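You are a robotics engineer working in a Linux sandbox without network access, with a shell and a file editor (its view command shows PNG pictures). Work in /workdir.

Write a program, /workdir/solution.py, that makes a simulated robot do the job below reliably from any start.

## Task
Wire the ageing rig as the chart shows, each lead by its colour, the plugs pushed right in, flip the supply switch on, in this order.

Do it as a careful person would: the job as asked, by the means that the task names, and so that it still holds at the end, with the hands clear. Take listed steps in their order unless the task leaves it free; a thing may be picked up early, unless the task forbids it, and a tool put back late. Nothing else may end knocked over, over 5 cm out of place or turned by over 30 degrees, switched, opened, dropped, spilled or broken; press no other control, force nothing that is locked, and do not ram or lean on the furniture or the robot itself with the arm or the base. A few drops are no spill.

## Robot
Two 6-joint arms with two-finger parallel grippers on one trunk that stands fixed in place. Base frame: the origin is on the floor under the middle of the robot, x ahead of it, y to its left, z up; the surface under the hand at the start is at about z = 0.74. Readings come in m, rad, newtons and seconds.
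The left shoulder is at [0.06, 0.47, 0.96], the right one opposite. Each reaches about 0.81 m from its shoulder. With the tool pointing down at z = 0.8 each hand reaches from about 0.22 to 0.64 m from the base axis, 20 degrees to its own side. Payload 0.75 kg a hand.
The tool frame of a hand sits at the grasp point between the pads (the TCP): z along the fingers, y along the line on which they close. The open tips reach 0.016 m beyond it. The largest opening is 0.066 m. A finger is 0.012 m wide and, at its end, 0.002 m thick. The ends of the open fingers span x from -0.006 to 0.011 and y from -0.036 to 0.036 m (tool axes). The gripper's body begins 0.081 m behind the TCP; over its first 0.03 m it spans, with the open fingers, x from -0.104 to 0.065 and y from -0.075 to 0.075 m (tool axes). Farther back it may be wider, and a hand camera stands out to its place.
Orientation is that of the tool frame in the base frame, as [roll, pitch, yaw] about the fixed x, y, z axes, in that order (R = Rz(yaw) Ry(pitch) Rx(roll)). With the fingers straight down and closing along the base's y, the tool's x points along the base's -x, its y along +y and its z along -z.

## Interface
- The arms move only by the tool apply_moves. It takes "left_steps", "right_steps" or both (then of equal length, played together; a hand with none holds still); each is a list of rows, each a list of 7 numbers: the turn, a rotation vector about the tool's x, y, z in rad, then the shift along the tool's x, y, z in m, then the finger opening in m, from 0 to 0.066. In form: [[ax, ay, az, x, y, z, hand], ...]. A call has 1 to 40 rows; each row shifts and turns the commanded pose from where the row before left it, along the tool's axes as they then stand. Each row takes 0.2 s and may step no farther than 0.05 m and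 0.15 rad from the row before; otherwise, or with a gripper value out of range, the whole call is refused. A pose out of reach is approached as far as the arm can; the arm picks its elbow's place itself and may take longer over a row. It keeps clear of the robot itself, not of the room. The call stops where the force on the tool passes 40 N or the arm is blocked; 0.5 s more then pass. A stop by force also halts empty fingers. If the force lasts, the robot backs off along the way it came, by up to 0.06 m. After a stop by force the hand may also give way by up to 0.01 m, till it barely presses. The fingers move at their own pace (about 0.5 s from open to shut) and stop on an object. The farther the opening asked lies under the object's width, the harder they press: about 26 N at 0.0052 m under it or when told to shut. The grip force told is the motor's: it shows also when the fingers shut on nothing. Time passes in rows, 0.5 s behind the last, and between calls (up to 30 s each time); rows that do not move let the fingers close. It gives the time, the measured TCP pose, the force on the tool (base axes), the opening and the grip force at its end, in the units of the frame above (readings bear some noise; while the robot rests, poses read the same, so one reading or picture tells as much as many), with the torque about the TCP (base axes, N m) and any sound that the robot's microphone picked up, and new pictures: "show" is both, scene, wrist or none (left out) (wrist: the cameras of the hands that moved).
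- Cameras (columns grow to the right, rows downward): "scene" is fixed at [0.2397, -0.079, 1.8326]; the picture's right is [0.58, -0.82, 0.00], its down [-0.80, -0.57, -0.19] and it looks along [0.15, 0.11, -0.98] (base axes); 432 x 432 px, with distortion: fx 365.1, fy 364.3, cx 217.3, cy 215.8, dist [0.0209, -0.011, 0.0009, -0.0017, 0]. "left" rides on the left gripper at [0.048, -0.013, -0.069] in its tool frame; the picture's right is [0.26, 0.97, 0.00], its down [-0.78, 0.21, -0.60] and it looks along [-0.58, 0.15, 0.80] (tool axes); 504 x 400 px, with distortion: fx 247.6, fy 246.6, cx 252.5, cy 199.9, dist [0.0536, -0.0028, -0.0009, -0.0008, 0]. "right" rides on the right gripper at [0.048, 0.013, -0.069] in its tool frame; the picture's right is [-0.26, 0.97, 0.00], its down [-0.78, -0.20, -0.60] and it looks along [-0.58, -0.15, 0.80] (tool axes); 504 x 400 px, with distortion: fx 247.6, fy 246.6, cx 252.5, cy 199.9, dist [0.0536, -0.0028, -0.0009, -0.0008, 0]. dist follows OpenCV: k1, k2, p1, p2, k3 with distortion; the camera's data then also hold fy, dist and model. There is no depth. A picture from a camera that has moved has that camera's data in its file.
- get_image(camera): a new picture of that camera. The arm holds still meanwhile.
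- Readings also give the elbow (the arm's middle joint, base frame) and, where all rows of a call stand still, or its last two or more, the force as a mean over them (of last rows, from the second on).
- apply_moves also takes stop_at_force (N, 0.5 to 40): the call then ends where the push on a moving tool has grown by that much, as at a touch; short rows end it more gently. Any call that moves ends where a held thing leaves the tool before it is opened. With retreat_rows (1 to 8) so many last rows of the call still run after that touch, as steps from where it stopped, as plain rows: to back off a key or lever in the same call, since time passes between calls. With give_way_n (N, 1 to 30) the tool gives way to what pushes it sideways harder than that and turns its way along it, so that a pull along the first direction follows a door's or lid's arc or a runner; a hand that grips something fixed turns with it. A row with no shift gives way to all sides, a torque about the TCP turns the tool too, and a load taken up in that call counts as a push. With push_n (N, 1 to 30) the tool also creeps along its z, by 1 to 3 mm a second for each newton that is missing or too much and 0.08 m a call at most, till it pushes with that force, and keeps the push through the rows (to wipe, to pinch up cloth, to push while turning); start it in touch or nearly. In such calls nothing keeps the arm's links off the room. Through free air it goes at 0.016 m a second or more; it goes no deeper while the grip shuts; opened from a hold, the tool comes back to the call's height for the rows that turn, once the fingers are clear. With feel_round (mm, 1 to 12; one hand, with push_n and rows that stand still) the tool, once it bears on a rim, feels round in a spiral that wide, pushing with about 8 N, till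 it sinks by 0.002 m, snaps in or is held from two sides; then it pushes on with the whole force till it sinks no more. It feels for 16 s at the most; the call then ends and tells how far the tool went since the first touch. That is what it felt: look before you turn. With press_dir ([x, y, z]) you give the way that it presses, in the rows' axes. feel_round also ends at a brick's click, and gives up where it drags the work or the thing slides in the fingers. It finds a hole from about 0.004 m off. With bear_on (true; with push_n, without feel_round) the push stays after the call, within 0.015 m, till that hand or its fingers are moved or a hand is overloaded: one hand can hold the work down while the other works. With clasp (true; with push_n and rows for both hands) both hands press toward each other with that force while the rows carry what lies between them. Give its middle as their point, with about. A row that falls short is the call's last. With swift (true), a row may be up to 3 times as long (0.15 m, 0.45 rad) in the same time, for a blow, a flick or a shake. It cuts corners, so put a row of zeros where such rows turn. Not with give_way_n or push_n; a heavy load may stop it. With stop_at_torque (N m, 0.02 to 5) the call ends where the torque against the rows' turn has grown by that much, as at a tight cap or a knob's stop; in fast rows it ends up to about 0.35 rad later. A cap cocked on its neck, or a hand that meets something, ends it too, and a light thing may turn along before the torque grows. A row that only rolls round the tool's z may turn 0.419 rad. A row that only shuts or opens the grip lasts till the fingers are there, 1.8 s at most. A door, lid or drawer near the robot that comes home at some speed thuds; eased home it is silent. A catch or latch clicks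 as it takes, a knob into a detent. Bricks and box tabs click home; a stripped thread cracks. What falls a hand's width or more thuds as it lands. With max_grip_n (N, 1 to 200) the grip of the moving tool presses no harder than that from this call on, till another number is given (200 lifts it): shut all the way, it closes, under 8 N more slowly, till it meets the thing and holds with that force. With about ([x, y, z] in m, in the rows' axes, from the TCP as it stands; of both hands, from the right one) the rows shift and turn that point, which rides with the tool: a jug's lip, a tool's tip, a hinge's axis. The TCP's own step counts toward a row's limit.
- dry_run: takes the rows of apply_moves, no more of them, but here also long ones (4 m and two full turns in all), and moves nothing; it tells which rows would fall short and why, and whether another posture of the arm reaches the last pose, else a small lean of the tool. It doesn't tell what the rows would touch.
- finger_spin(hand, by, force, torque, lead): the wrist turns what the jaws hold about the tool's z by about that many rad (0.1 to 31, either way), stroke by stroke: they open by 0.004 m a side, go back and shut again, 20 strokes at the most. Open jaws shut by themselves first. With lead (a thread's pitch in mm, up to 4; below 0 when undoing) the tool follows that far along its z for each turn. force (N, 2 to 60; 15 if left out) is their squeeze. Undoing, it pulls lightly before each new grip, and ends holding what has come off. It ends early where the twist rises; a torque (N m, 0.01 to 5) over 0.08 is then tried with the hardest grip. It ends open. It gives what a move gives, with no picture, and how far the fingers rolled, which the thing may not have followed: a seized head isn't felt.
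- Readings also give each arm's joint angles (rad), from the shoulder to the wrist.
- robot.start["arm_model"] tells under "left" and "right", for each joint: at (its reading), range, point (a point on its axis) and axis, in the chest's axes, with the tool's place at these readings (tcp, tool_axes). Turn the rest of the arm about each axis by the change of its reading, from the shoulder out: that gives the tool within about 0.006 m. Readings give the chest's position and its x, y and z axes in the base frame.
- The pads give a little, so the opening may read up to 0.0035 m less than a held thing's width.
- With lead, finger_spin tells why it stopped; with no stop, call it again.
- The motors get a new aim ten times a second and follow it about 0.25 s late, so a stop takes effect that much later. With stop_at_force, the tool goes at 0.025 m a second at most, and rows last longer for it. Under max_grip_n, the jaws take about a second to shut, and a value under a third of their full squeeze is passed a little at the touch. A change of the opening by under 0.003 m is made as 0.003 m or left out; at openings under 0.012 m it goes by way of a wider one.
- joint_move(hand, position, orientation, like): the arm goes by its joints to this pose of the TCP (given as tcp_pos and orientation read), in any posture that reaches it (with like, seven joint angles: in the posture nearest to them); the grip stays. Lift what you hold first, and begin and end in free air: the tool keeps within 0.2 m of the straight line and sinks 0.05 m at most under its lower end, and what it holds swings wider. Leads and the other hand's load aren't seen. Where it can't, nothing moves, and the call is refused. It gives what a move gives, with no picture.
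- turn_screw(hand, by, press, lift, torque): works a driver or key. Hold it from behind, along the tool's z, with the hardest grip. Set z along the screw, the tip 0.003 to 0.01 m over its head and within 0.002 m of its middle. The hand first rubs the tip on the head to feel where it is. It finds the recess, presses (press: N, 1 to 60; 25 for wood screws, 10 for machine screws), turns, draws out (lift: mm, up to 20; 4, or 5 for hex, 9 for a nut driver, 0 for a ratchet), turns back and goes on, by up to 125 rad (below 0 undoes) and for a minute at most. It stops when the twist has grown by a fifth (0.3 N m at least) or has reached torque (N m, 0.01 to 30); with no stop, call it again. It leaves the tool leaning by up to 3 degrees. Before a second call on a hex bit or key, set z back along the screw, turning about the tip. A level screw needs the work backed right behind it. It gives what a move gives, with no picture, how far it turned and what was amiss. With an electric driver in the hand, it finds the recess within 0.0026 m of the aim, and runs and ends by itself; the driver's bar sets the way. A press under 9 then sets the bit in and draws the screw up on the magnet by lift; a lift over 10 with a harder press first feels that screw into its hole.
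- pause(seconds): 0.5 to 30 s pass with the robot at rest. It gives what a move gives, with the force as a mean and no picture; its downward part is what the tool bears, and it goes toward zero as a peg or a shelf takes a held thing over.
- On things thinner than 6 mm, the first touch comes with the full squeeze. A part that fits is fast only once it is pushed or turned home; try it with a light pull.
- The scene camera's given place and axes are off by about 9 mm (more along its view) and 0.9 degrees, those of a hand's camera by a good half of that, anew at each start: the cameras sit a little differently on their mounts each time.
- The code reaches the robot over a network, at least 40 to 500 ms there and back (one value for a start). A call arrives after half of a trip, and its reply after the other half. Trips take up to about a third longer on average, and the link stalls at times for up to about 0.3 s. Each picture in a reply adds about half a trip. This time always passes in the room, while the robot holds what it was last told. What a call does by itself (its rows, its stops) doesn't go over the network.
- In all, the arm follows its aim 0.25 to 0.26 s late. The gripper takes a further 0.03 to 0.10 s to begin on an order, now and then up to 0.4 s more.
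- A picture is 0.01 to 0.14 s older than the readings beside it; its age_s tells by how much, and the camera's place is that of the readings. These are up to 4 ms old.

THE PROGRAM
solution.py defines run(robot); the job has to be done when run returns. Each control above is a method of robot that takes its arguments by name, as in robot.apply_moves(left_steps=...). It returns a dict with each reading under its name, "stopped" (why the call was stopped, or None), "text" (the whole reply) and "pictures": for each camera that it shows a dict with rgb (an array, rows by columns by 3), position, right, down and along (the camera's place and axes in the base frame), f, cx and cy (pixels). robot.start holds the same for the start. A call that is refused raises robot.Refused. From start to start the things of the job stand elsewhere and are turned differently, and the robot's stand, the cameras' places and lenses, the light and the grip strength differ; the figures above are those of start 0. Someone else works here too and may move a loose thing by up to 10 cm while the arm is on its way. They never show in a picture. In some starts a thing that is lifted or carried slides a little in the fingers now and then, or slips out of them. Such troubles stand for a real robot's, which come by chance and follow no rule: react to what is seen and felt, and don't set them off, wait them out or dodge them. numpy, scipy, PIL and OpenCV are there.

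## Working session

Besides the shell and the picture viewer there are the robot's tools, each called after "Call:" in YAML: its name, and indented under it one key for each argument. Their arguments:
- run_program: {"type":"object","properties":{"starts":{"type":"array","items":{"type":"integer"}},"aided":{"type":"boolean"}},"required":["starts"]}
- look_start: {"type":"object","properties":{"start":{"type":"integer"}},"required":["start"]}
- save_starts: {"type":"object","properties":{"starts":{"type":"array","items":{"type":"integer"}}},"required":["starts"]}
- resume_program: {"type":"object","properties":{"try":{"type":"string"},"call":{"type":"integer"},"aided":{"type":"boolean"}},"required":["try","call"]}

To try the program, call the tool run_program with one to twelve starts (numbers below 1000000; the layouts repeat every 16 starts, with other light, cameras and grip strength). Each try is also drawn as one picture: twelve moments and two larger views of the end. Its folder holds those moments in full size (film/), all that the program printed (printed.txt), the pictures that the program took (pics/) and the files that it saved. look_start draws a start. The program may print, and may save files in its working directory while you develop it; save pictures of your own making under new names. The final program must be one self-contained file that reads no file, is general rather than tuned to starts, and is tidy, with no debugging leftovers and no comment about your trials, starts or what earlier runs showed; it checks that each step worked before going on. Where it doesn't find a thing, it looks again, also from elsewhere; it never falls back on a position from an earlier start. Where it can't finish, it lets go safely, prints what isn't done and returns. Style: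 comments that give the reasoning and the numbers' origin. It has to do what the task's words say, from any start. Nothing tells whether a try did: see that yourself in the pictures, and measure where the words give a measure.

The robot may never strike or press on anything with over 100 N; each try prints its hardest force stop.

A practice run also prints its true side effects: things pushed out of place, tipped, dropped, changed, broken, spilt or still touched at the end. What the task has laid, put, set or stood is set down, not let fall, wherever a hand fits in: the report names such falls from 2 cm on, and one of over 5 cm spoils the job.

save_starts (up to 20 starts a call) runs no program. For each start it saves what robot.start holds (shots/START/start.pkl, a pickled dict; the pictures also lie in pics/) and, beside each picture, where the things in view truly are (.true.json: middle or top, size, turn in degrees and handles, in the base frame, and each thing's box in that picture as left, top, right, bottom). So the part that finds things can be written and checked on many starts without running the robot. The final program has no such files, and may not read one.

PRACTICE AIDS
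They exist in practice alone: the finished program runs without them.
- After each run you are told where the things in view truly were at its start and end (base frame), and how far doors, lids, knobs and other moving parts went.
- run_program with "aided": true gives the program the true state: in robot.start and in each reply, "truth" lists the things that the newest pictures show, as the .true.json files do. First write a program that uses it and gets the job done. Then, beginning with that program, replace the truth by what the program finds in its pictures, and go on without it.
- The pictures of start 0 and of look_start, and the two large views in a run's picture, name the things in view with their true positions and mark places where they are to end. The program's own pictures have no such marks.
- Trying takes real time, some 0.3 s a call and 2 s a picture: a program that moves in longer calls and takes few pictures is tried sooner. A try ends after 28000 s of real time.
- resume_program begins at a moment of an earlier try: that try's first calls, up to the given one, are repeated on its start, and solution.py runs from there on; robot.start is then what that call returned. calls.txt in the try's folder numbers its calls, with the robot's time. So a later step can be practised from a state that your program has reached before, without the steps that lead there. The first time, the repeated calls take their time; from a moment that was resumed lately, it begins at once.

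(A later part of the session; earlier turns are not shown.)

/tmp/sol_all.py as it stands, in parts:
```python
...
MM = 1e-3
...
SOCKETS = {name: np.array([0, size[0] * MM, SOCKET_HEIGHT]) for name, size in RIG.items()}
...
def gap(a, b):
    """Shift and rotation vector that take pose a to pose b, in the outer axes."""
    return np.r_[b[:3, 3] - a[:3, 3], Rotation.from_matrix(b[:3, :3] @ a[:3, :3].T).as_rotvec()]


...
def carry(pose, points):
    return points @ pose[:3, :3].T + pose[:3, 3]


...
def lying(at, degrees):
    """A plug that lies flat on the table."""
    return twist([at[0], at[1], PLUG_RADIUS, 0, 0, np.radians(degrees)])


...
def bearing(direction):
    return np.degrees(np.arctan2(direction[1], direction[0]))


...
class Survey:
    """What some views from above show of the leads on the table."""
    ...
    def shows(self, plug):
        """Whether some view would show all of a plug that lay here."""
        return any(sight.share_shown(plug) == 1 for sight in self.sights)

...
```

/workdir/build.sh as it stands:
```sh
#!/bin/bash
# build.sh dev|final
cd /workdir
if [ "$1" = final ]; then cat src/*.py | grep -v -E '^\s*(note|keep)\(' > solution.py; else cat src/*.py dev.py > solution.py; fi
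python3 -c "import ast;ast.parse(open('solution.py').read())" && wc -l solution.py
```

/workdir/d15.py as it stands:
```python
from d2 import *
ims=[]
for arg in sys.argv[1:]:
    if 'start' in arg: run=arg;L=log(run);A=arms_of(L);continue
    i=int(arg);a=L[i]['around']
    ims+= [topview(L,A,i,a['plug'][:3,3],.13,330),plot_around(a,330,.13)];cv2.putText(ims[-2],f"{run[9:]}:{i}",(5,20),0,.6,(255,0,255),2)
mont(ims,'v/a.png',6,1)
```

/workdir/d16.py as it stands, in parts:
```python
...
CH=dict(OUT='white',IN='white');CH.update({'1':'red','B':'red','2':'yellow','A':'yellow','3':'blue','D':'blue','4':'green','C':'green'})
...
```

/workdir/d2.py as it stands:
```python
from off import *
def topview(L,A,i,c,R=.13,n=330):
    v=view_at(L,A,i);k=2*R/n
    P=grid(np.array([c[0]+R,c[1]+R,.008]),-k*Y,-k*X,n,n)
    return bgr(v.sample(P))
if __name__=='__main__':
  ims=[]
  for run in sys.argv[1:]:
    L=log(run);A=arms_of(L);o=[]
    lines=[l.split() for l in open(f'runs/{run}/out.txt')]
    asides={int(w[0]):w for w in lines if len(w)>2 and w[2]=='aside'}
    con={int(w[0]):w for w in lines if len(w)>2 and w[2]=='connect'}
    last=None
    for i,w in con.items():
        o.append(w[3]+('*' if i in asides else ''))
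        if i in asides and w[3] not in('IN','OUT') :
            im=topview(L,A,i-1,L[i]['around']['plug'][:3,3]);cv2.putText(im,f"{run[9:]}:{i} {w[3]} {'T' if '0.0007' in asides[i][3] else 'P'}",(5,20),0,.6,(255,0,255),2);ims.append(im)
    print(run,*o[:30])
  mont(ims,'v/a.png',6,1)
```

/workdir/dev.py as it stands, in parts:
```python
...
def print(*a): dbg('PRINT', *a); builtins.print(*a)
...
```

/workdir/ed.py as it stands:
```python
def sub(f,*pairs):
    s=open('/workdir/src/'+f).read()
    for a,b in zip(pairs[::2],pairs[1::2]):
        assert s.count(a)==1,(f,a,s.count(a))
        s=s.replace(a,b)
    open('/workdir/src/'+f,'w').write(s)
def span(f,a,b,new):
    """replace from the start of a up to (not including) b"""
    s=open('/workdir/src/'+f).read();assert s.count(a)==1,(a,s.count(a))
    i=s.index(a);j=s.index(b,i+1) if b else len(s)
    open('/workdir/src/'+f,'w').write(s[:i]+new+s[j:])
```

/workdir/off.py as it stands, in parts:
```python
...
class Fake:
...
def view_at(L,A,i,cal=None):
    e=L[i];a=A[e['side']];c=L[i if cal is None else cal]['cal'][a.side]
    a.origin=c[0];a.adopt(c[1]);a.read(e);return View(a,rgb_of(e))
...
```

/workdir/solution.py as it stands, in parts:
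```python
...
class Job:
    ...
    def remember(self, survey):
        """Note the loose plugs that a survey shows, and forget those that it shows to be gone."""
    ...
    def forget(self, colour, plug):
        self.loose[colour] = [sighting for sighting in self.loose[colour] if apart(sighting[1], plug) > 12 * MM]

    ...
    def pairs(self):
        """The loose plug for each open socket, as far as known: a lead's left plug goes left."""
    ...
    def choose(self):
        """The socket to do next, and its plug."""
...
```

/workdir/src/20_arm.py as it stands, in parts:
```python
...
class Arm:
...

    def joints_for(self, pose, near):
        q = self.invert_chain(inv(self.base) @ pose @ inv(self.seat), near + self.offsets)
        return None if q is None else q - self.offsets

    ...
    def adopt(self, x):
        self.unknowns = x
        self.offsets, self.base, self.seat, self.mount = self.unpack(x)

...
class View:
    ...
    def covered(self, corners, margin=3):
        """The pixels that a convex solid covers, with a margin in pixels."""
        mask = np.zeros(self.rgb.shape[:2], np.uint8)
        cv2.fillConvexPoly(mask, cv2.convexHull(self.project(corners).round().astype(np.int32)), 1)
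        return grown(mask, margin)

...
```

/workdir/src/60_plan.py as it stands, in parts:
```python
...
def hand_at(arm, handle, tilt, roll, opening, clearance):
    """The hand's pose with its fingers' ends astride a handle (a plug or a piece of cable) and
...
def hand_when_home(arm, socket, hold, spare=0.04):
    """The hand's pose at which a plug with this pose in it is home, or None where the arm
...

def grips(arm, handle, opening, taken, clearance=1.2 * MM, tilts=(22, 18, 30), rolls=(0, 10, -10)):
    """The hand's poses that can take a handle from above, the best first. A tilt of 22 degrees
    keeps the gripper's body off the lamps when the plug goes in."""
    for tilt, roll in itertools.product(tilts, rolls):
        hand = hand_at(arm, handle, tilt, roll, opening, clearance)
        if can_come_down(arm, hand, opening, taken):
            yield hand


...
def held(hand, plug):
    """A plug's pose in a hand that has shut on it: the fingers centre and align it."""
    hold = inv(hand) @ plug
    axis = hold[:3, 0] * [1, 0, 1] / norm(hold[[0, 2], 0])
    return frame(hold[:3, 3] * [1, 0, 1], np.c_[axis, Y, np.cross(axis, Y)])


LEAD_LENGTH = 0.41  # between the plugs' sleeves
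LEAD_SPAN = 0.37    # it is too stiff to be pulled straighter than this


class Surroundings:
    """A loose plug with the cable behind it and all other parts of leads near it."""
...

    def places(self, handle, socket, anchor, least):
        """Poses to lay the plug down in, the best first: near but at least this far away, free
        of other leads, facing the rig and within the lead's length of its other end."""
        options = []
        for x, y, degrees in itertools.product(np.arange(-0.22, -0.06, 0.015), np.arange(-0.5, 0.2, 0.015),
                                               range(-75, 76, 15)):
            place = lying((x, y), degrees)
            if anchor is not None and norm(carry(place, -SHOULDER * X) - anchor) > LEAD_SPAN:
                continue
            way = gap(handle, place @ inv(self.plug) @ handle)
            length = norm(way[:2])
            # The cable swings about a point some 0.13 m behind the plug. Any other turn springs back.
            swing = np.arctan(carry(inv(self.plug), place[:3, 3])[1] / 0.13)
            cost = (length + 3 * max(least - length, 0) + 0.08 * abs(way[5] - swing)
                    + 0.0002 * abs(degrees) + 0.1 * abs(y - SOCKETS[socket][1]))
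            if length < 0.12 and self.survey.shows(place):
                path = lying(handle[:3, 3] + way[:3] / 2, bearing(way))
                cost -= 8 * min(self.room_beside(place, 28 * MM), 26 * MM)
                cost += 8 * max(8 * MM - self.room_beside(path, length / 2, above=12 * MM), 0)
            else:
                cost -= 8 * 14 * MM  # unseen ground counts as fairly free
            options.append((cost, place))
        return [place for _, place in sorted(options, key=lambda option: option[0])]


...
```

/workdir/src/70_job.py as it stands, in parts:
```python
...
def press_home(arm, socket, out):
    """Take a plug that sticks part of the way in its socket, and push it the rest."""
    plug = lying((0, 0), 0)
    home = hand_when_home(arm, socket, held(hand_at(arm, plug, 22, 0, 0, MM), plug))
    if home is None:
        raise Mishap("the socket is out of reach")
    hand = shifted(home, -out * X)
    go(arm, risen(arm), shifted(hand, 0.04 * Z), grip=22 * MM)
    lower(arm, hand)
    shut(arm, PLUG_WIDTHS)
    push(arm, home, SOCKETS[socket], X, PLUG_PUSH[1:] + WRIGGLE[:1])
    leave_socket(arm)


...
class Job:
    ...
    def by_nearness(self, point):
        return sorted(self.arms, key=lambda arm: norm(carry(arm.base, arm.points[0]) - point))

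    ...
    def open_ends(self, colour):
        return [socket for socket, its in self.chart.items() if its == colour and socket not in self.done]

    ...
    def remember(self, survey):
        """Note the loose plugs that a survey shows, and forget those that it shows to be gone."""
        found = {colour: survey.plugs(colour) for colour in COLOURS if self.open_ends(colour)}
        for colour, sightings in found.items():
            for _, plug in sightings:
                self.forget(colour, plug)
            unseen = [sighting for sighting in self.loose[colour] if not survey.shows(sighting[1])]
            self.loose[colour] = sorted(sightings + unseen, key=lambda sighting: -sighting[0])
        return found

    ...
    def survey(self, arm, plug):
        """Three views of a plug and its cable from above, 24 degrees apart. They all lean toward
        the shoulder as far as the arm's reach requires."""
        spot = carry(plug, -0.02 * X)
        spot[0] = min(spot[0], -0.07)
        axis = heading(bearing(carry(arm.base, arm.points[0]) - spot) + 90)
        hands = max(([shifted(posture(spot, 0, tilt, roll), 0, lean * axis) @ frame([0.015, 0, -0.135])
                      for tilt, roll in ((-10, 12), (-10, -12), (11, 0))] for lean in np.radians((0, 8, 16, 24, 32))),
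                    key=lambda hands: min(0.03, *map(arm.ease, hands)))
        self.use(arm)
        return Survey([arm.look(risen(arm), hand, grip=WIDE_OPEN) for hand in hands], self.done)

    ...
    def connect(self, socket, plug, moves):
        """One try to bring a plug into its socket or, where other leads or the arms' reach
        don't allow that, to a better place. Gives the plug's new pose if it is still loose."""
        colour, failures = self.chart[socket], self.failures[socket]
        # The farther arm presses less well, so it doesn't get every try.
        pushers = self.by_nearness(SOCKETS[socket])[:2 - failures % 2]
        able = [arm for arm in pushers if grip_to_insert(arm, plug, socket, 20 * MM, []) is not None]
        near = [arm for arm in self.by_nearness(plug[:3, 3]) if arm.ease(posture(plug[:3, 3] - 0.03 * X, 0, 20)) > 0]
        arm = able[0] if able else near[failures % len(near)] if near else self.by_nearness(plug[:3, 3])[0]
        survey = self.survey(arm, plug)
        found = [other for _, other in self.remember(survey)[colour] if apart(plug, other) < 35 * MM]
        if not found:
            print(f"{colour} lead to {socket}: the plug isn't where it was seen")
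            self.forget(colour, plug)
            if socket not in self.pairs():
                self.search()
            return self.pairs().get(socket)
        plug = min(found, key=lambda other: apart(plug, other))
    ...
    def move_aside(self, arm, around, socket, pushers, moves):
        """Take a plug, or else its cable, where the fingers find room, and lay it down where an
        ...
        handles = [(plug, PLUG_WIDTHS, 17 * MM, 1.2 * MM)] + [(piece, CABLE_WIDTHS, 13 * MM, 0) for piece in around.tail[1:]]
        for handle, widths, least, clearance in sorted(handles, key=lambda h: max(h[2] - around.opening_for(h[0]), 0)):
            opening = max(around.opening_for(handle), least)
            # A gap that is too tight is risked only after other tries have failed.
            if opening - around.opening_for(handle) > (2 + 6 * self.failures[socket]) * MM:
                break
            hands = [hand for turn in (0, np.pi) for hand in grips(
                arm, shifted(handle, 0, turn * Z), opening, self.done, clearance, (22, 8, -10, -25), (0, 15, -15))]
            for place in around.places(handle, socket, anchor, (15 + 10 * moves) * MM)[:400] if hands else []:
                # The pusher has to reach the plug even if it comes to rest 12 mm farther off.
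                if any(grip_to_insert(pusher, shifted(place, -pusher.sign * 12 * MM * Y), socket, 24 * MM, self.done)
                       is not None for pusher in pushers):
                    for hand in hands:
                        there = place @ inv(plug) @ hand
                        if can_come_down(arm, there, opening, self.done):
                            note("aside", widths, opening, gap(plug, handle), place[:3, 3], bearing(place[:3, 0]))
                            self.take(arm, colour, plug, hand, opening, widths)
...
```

```bash
cd /workdir && grep -E "order|connect|aside|PRINT" runs/012_start62/out.txt | cut -c1-200 | sed -n 18,70p; python3 d15.py 012_start54 236 282 389 012_start62 269 012_start48 233
```

```text
214 PRINT red lead to 1: a move fell short (out of reach)
216 t467 order A 2 1
219 t476 connect A right [-0.06  -0.097  0.007] 5.2584 1 0.024 12
241 t516 order 2 1
245 t527 connect 2 left [-0.062 -0.019  0.007] 48.2594 1 0.024 14
265 t565 order 1
269 t577 connect 1 right [-0.102 -0.188  0.007] 55.287 1 -0.0045 11
269 PRINT red lead to 1: no free grip on the plug or its cable is within reach
269 t577 order 1
272 t586 connect 1 right [-0.102 -0.188  0.007] 52.9293 1 -0.0047 11
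272 t586 aside (0.0007, 0.006) 0.013 [-0.  -0.1  0.   0.   0.   0.7] [-0.07  -0.215  0.007] 30.0
287 PRINT red lead to 1: the plug isn't where it was seen
290 t627 connect 1 right [-0.105 -0.195  0.007] 67.4069 1 -0.0045 9
290 t627 aside (0.0007, 0.006) 0.013 [-0.01  -0.061  0.     0.     0.     0.25 ] [-0.07  -0.23   0.007] 30.0
305 PRINT red lead to 1: the plug isn't where it was seen
305 t659 order 1
308 t668 connect 1 right [-0.116 -0.206  0.007] 76.966 1 -0.0018 8
308 t668 aside (0.0007, 0.006) 0.013 [-0.    -0.056  0.     0.     0.     0.378] [-0.1   -0.08   0.007] 60.0
324 t717 connect 1 left [-0.086 -0.105  0.007] 64.7489 1 -0.0045 0
324 PRINT red lead to 1: no free grip on the plug or its cable is within reach
324 t717 order 1
328 t730 connect 1 right [-0.086 -0.105  0.007] 61.5849 1 -0.0044 1
328 t730 aside (0.0095, 0.0135) 0.017 [0. 0. 0. 0. 0. 0.] [-0.1   -0.065  0.007] 75.0
344 t765 connect 1 left [-0.098 -0.072  0.007] 75.1628 1 0.024 1
344 t765 aside (0.0095, 0.0135) 0.024 [0. 0. 0. 0. 0. 0.] [-0.085 -0.05   0.007] 75.0
359 t798 connect 1 left [-0.086 -0.051  0.007] 74.7947 1 0.024 1
464 PRINT All five leads are in as the chart shows, and the supply is on.
```

View /workdir/v/a.png

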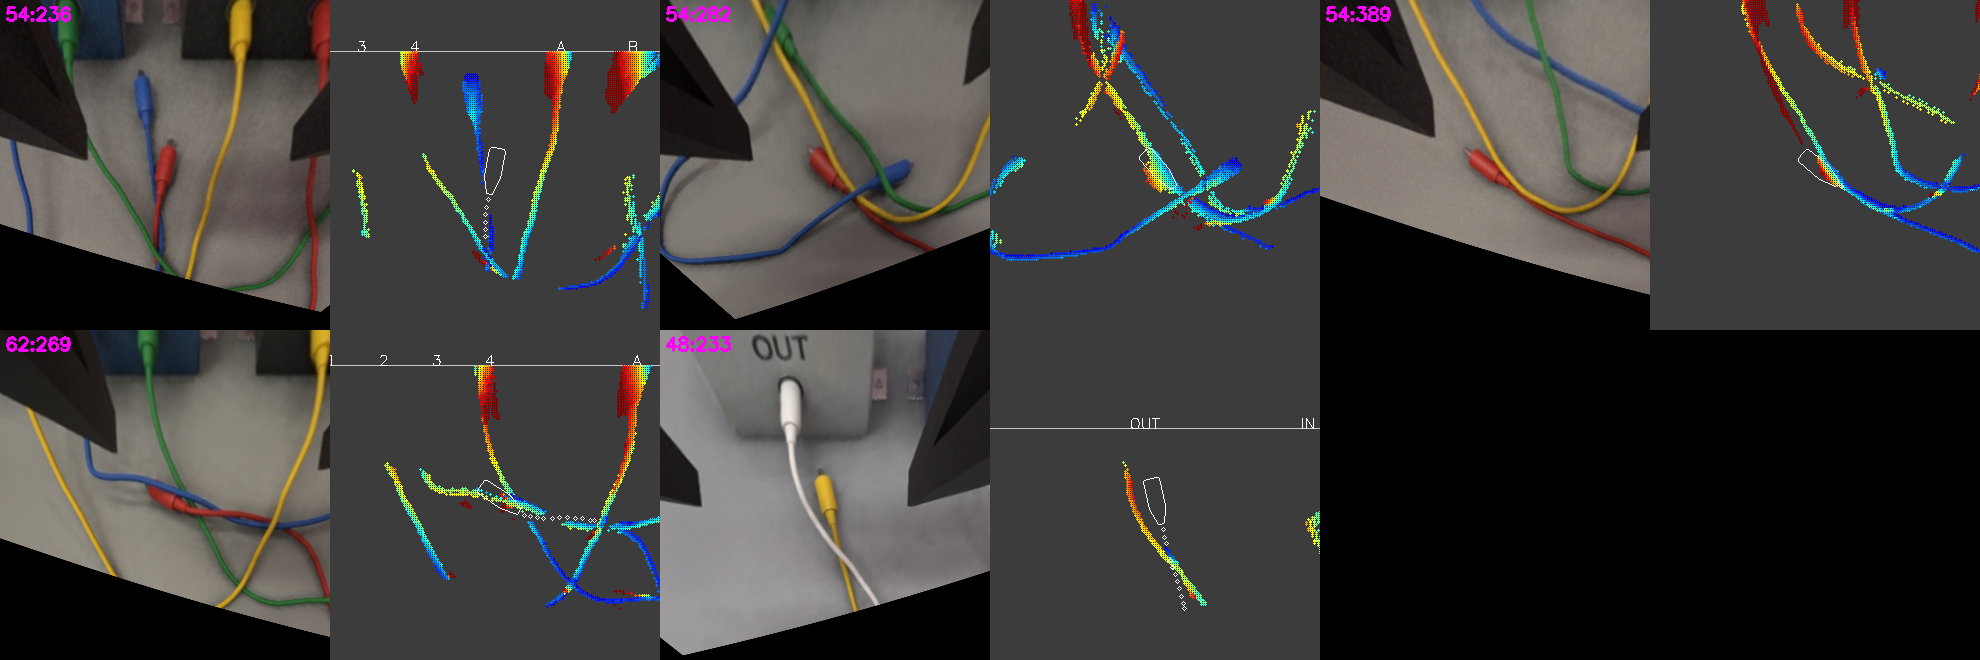

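```bash
cd /workdir && cp -r src src_012 && cat > e2.py <<'E'
from ed import *
sub('20_arm.py','''    def joints_for(self, pose, near):''','''    def toward_shoulder(self, point):
        return carry(self.base, self.points[0]) - point

    def joints_for(self, pose, near):''')
sub('70_job.py','''norm(carry(arm.base, arm.points[0]) - point))''','''norm(arm.toward_shoulder(point)))''',
'''bearing(carry(arm.base, arm.points[0]) - spot)''','''bearing(arm.toward_shoulder(spot))''',
'''around.places(handle, socket, anchor, (15 + 10 * moves) * MM)[:400]''','''around.places(handle, socket, anchor, pushers, (15 + 10 * moves) * MM)[:400]''',
'''            unseen = [sighting for sighting in self.loose[colour] if not survey.shows(sighting[1])]
            self.loose[colour] = sorted(sightings + unseen, key=lambda sighting: -sighting[0])
''','''            known = sightings + [sighting for sighting in self.loose[colour] if not survey.shows(sighting[1])]
            # A plug that is missed but hasn't turned up elsewhere may merely be covered.
            missed = [(0, plug) for _, plug in self.loose[colour] if survey.shows(plug)]
            lacking = max(len(self.open_ends(colour)) - len(known), 0)
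            self.loose[colour] = sorted(known, key=lambda sighting: -sighting[0]) + missed[:lacking]
''',
'''and forget those that it shows to be gone."""''','''and forget those that it shows to have moved."""''')
sub('60_plan.py','''    def places(self, handle, socket, anchor, least):
        """Poses to lay the plug down in, the best first: near but at least this far away, free
        of other leads, facing the rig and within the lead's length of its other end."""''','''    def places(self, handle, socket, anchor, arms, least):
        """Poses to lay the plug down in for one of these arms, the best first: near but at least this
        far away, free of other leads, facing the rig and within the lead's length of its other end."""''',
'''                continue
            way = gap(handle''','''                continue
            if all(norm(arm.toward_shoulder(place[:3, 3])[:2]) > FARTHEST_GRIP for arm in arms):
                continue
            way = gap(handle''',
'''LEAD_SPAN = 0.37    # it is too stiff to be pulled straighter than this
''','''LEAD_SPAN = 0.37      # it is too stiff to be pulled straighter than this
FARTHEST_GRIP = 0.67  # from under the shoulder, with the fingers tilted straight away from it
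''','''LEAD_LENGTH = 0.41  # between''','''LEAD_LENGTH = 0.41    # between''')
E
python3 e2.py && cat > e3.py <<'E'
from d16 import *
import d16,off
class Stop(Exception): pass
def trial(run,i,sock,done,fail=0,moves=0):
    L=log(run);job=Job(Fake(dict(L[0])));A=dict(left=job.left,right=job.right)
    for s,a in A.items():
        c=L[i]['cal'][s];a.origin=c[0];a.adopt(c[1])
    I=[k for k in range(i-6,i+1) if L[k]['tag'].startswith(('survey','<listcomp>')) and L[k]['pictures']][-3:]
    sv=Survey([view_at(L,A,k) for k in I],done);ar=Surroundings(sv,CH[sock],L[i]['around']['plug'])
    job.chart=CH;job.done=set(done);job.failures[sock]=fail
    def take(*a): raise Stop
    job.take=take;t=time.time()
    try: job.move_aside(A[L[i]['side']],ar,sock,job.by_nearness(SOCKETS[sock])[:2-fail%2],moves)
    except Stop: pass
    except Mishap as m: print(m)
    print(run,i,round(time.time()-t,1),'s')
trial('012_start48',233,'A',['OUT','IN','B','4','C','D','2','1'])
trial('012_start48',233,'A',['OUT','IN','B','4','C','D','2','1'],1)
trial('012_start48',181,'A',['OUT','IN','B','4','C','D'])
trial('012_start54',193,'A',['OUT','IN','B','4','C','3'])
trial('012_start54',266,'1',['OUT','IN','B','4','C','3','A','2'],1)
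E
python3 e3.py
```

```text
no free grip on the plug or its cable is within reach
012_start48 233 326.1 s
aside (0.0095, 0.0135) 0.024 [0. 0. 0. 0. 0. 0.] [-0.16   -0.02    0.0065] 0.0
012_start48 233 7.5 s
aside (0.0095, 0.0135) 0.024 [0. 0. 0. 0. 0. 0.] [-0.085  -0.035   0.0065] 15.000000000000002
012_start48 181 98.6 s
aside (0.0095, 0.0135) 0.024 [0. 0. 0. 0. 0. 0.] [-0.13   -0.095   0.0065] 0.0
012_start54 193 1.0 s
aside (0.0007, 0.006) 0.024 [-0.0332  0.0058  0.      0.      0.      0.0052] [-0.145  -0.185   0.0065] 0.0
012_start54 266 0.7 s
```

```bash
cd /workdir && cat > e4.py <<'E'
from ed import *
sub('60_plan.py','''def grips(arm, handle, opening, taken, clearance=1.2 * MM, tilts=(22, 18, 30), rolls=(0, 10, -10)):
    """The hand's poses that can take a handle from above, the best first. A tilt of 22 degrees
    keeps the gripper's body off the lamps when the plug goes in."""''','''TILTS = (22, 18, 30)  # degrees; they keep the gripper's body off the lamps when a plug goes in


def hand_on_socket(arm, socket):
    """The hand's pose on a plug that is home in this socket, or None where the arm doesn't reach it."""
    plug = lying((0, 0), 0)
    hands = (hand_when_home(arm, socket, held(hand_at(arm, plug, tilt, 0, 0, MM), plug)) for tilt in TILTS)
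    return next((hand for hand in hands if hand is not None), None)


def grips(arm, handle, opening, taken, clearance=1.2 * MM, tilts=TILTS, rolls=(0, 10, -10)):
    """The hand's poses that can take a handle from above, the best first."""''')
sub('70_job.py','''    plug = lying((0, 0), 0)
    home = hand_when_home(arm, socket, held(hand_at(arm, plug, 22, 0, 0, MM), plug))
''','''    home = hand_on_socket(arm, socket)
''','''        # The farther arm presses less well, so it doesn't get every try.
        pushers = self.by_nearness(SOCKETS[socket])[:2 - failures % 2]
''','''        pushers = self.by_nearness(SOCKETS[socket])
        # The farther arm presses less well, so it doesn't get every try.
        if failures % 2 or hand_on_socket(pushers[1], socket) is None:
            del pushers[1]
''')
E
python3 e4.py && sed -i 's/job.by_nearness(SOCKETS\[sock\])\[:2-fail%2\]/[a for a in job.by_nearness(SOCKETS[sock]) if hand_on_socket(a,sock) is not None][:2-fail%2]/' e3.py && python3 e3.py
```

```text
aside (0.0095, 0.0135) 0.024 [0. 0. 0. 0. 0. 0.] [-0.16   -0.02    0.0065] 0.0
012_start48 233 7.4 s
aside (0.0095, 0.0135) 0.024 [0. 0. 0. 0. 0. 0.] [-0.16   -0.02    0.0065] 0.0
012_start48 233 7.5 s
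aside (0.0095, 0.0135) 0.024 [0. 0. 0. 0. 0. 0.] [-0.085  -0.035   0.0065] 15.000000000000002
012_start48 181 3.7 s
aside (0.0095, 0.0135) 0.024 [0. 0. 0. 0. 0. 0.] [-0.13   -0.095   0.0065] 0.0
012_start54 193 1.0 s
aside (0.0007, 0.006) 0.024 [-0.0332  0.0058  0.      0.      0.      0.0052] [-0.145  -0.185   0.0065] 0.0
012_start54 266 0.8 s
```

```bash
cd /workdir && cat > e5.py <<'E'
from d16 import *
run='012_start48'
L=log(run);job=Job(Fake(dict(L[0])));A=dict(left=job.left,right=job.right);job.chart=CH
groups=[]
for k,e in enumerate(L[:182]):
    if e['pictures'] and ('overlook' in e['tag'] or 'survey' in e['tag']):
        if groups and k-groups[-1][-1]<=2: groups[-1].append(k)
        else: groups.append([k])
socks=[None,None,'IN','OUT','B','4','C','D',None]
for g,s in zip(groups,socks):
    job.remember(Survey([view_at(L,A,k) for k in g],job.done))
    P=job.pairs()
    print(g,{c:[(round(float(a),1),*p[:2,3].round(2).tolist()) for a,p in v] for c,v in job.loose.items() if job.open_ends(c)})
    if s: job.forget(CH[s],P[s]);job.done.add(s);job.choose()
E
python3 e5.py; ./build.sh final; python3 -m pyflakes solution.py 2>&1 | head; grep -n -E "note\(|keep\(|dbg|truth|start [0-9]" solution.py; awk 'length>125' solution.py | wc -l
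```

```text
[14, 15, 16] {'red': [], 'yellow': [(1.5, -0.06, 0.11), (1.5, -0.07, 0.04)], 'green': [], 'blue': [(1.4, -0.14, -0.12), (1.4, -0.16, -0.04)], 'white': [(1.6, -0.05, 0.16), (1.6, -0.06, 0.23)]}
[28, 29, 30, 31, 33, 34, 35] {'red': [(1.5, -0.07, -0.32), (1.5, -0.09, -0.24)], 'yellow': [(1.4, -0.06, 0.11), (1.4, -0.07, 0.04)], 'green': [(1.5, -0.08, -0.41), (1.4, -0.08, -0.49)], 'blue': [(1.4, -0.14, -0.12), (1.4, -0.16, -0.04)], 'white': [(1.5, -0.05, 0.16), (1.5, -0.06, 0.23)]}
[56, 57, 58] {'red': [(1.5, -0.07, -0.32), (1.5, -0.09, -0.24)], 'yellow': [(1.2, -0.06, 0.11), (1.2, -0.07, 0.04)], 'green': [(1.5, -0.08, -0.41), (1.4, -0.08, -0.49)], 'blue': [(1.4, -0.14, -0.12), (1.4, -0.16, -0.04)], 'white': [(1.5, -0.06, 0.23), (1.5, -0.05, 0.16)]}
order OUT B 4 C D 1 3 A 2
[81, 82, 83] {'red': [(1.5, -0.07, -0.32), (1.5, -0.09, -0.24)], 'yellow': [(1.2, -0.06, 0.11), (1.2, -0.07, 0.04)], 'green': [(1.5, -0.08, -0.41), (1.3, -0.08, -0.49)], 'blue': [(1.4, -0.14, -0.12), (1.4, -0.16, -0.04)], 'white': [(1.5, -0.06, 0.23)]}
order B 4 C D 1 3 A 2
[104, 105, 106] {'red': [(1.5, -0.07, -0.32), (1.3, -0.09, -0.24)], 'yellow': [(1.2, -0.06, 0.11), (1.2, -0.07, 0.04)], 'green': [(1.5, -0.08, -0.41), (1.5, -0.08, -0.49)], 'blue': [(1.4, -0.14, -0.12), (1.4, -0.16, -0.04)]}
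order 4 C D 1 3 A 2
[129, 130, 131] {'red': [(1.3, -0.09, -0.24)], 'yellow': [(1.2, -0.06, 0.11), (1.2, -0.07, 0.04)], 'green': [(1.5, -0.09, -0.48), (0.0, -0.08, -0.41)], 'blue': [(1.4, -0.14, -0.12), (1.4, -0.16, -0.04)]}
order C D 1 3 A 2
[153, 154, 155] {'red': [(1.3, -0.09, -0.24), (1.2, -0.07, -0.23)], 'yellow': [(0.9, -0.07, 0.04), (0.0, -0.06, 0.11)], 'green': [(1.5, -0.09, -0.48)], 'blue': [(1.5, -0.14, -0.12), (1.5, -0.16, -0.04)]}
order D 1 3 A 2
[179, 180, 181] {'red': [(1.3, -0.09, -0.24), (1.2, -0.07, -0.23)], 'yellow': [(1.5, -0.06, 0.11), (1.4, -0.07, 0.04)], 'blue': [(1.5, -0.14, -0.12), (1.5, -0.16, -0.04)]}
order 1 3 A 2
1446 solution.py
python3.13: No module named pyflakes
0
```

```bash
cd /workdir && ./build.sh final && cp solution.py final_013.py
```

```text
1446 solution.py
```

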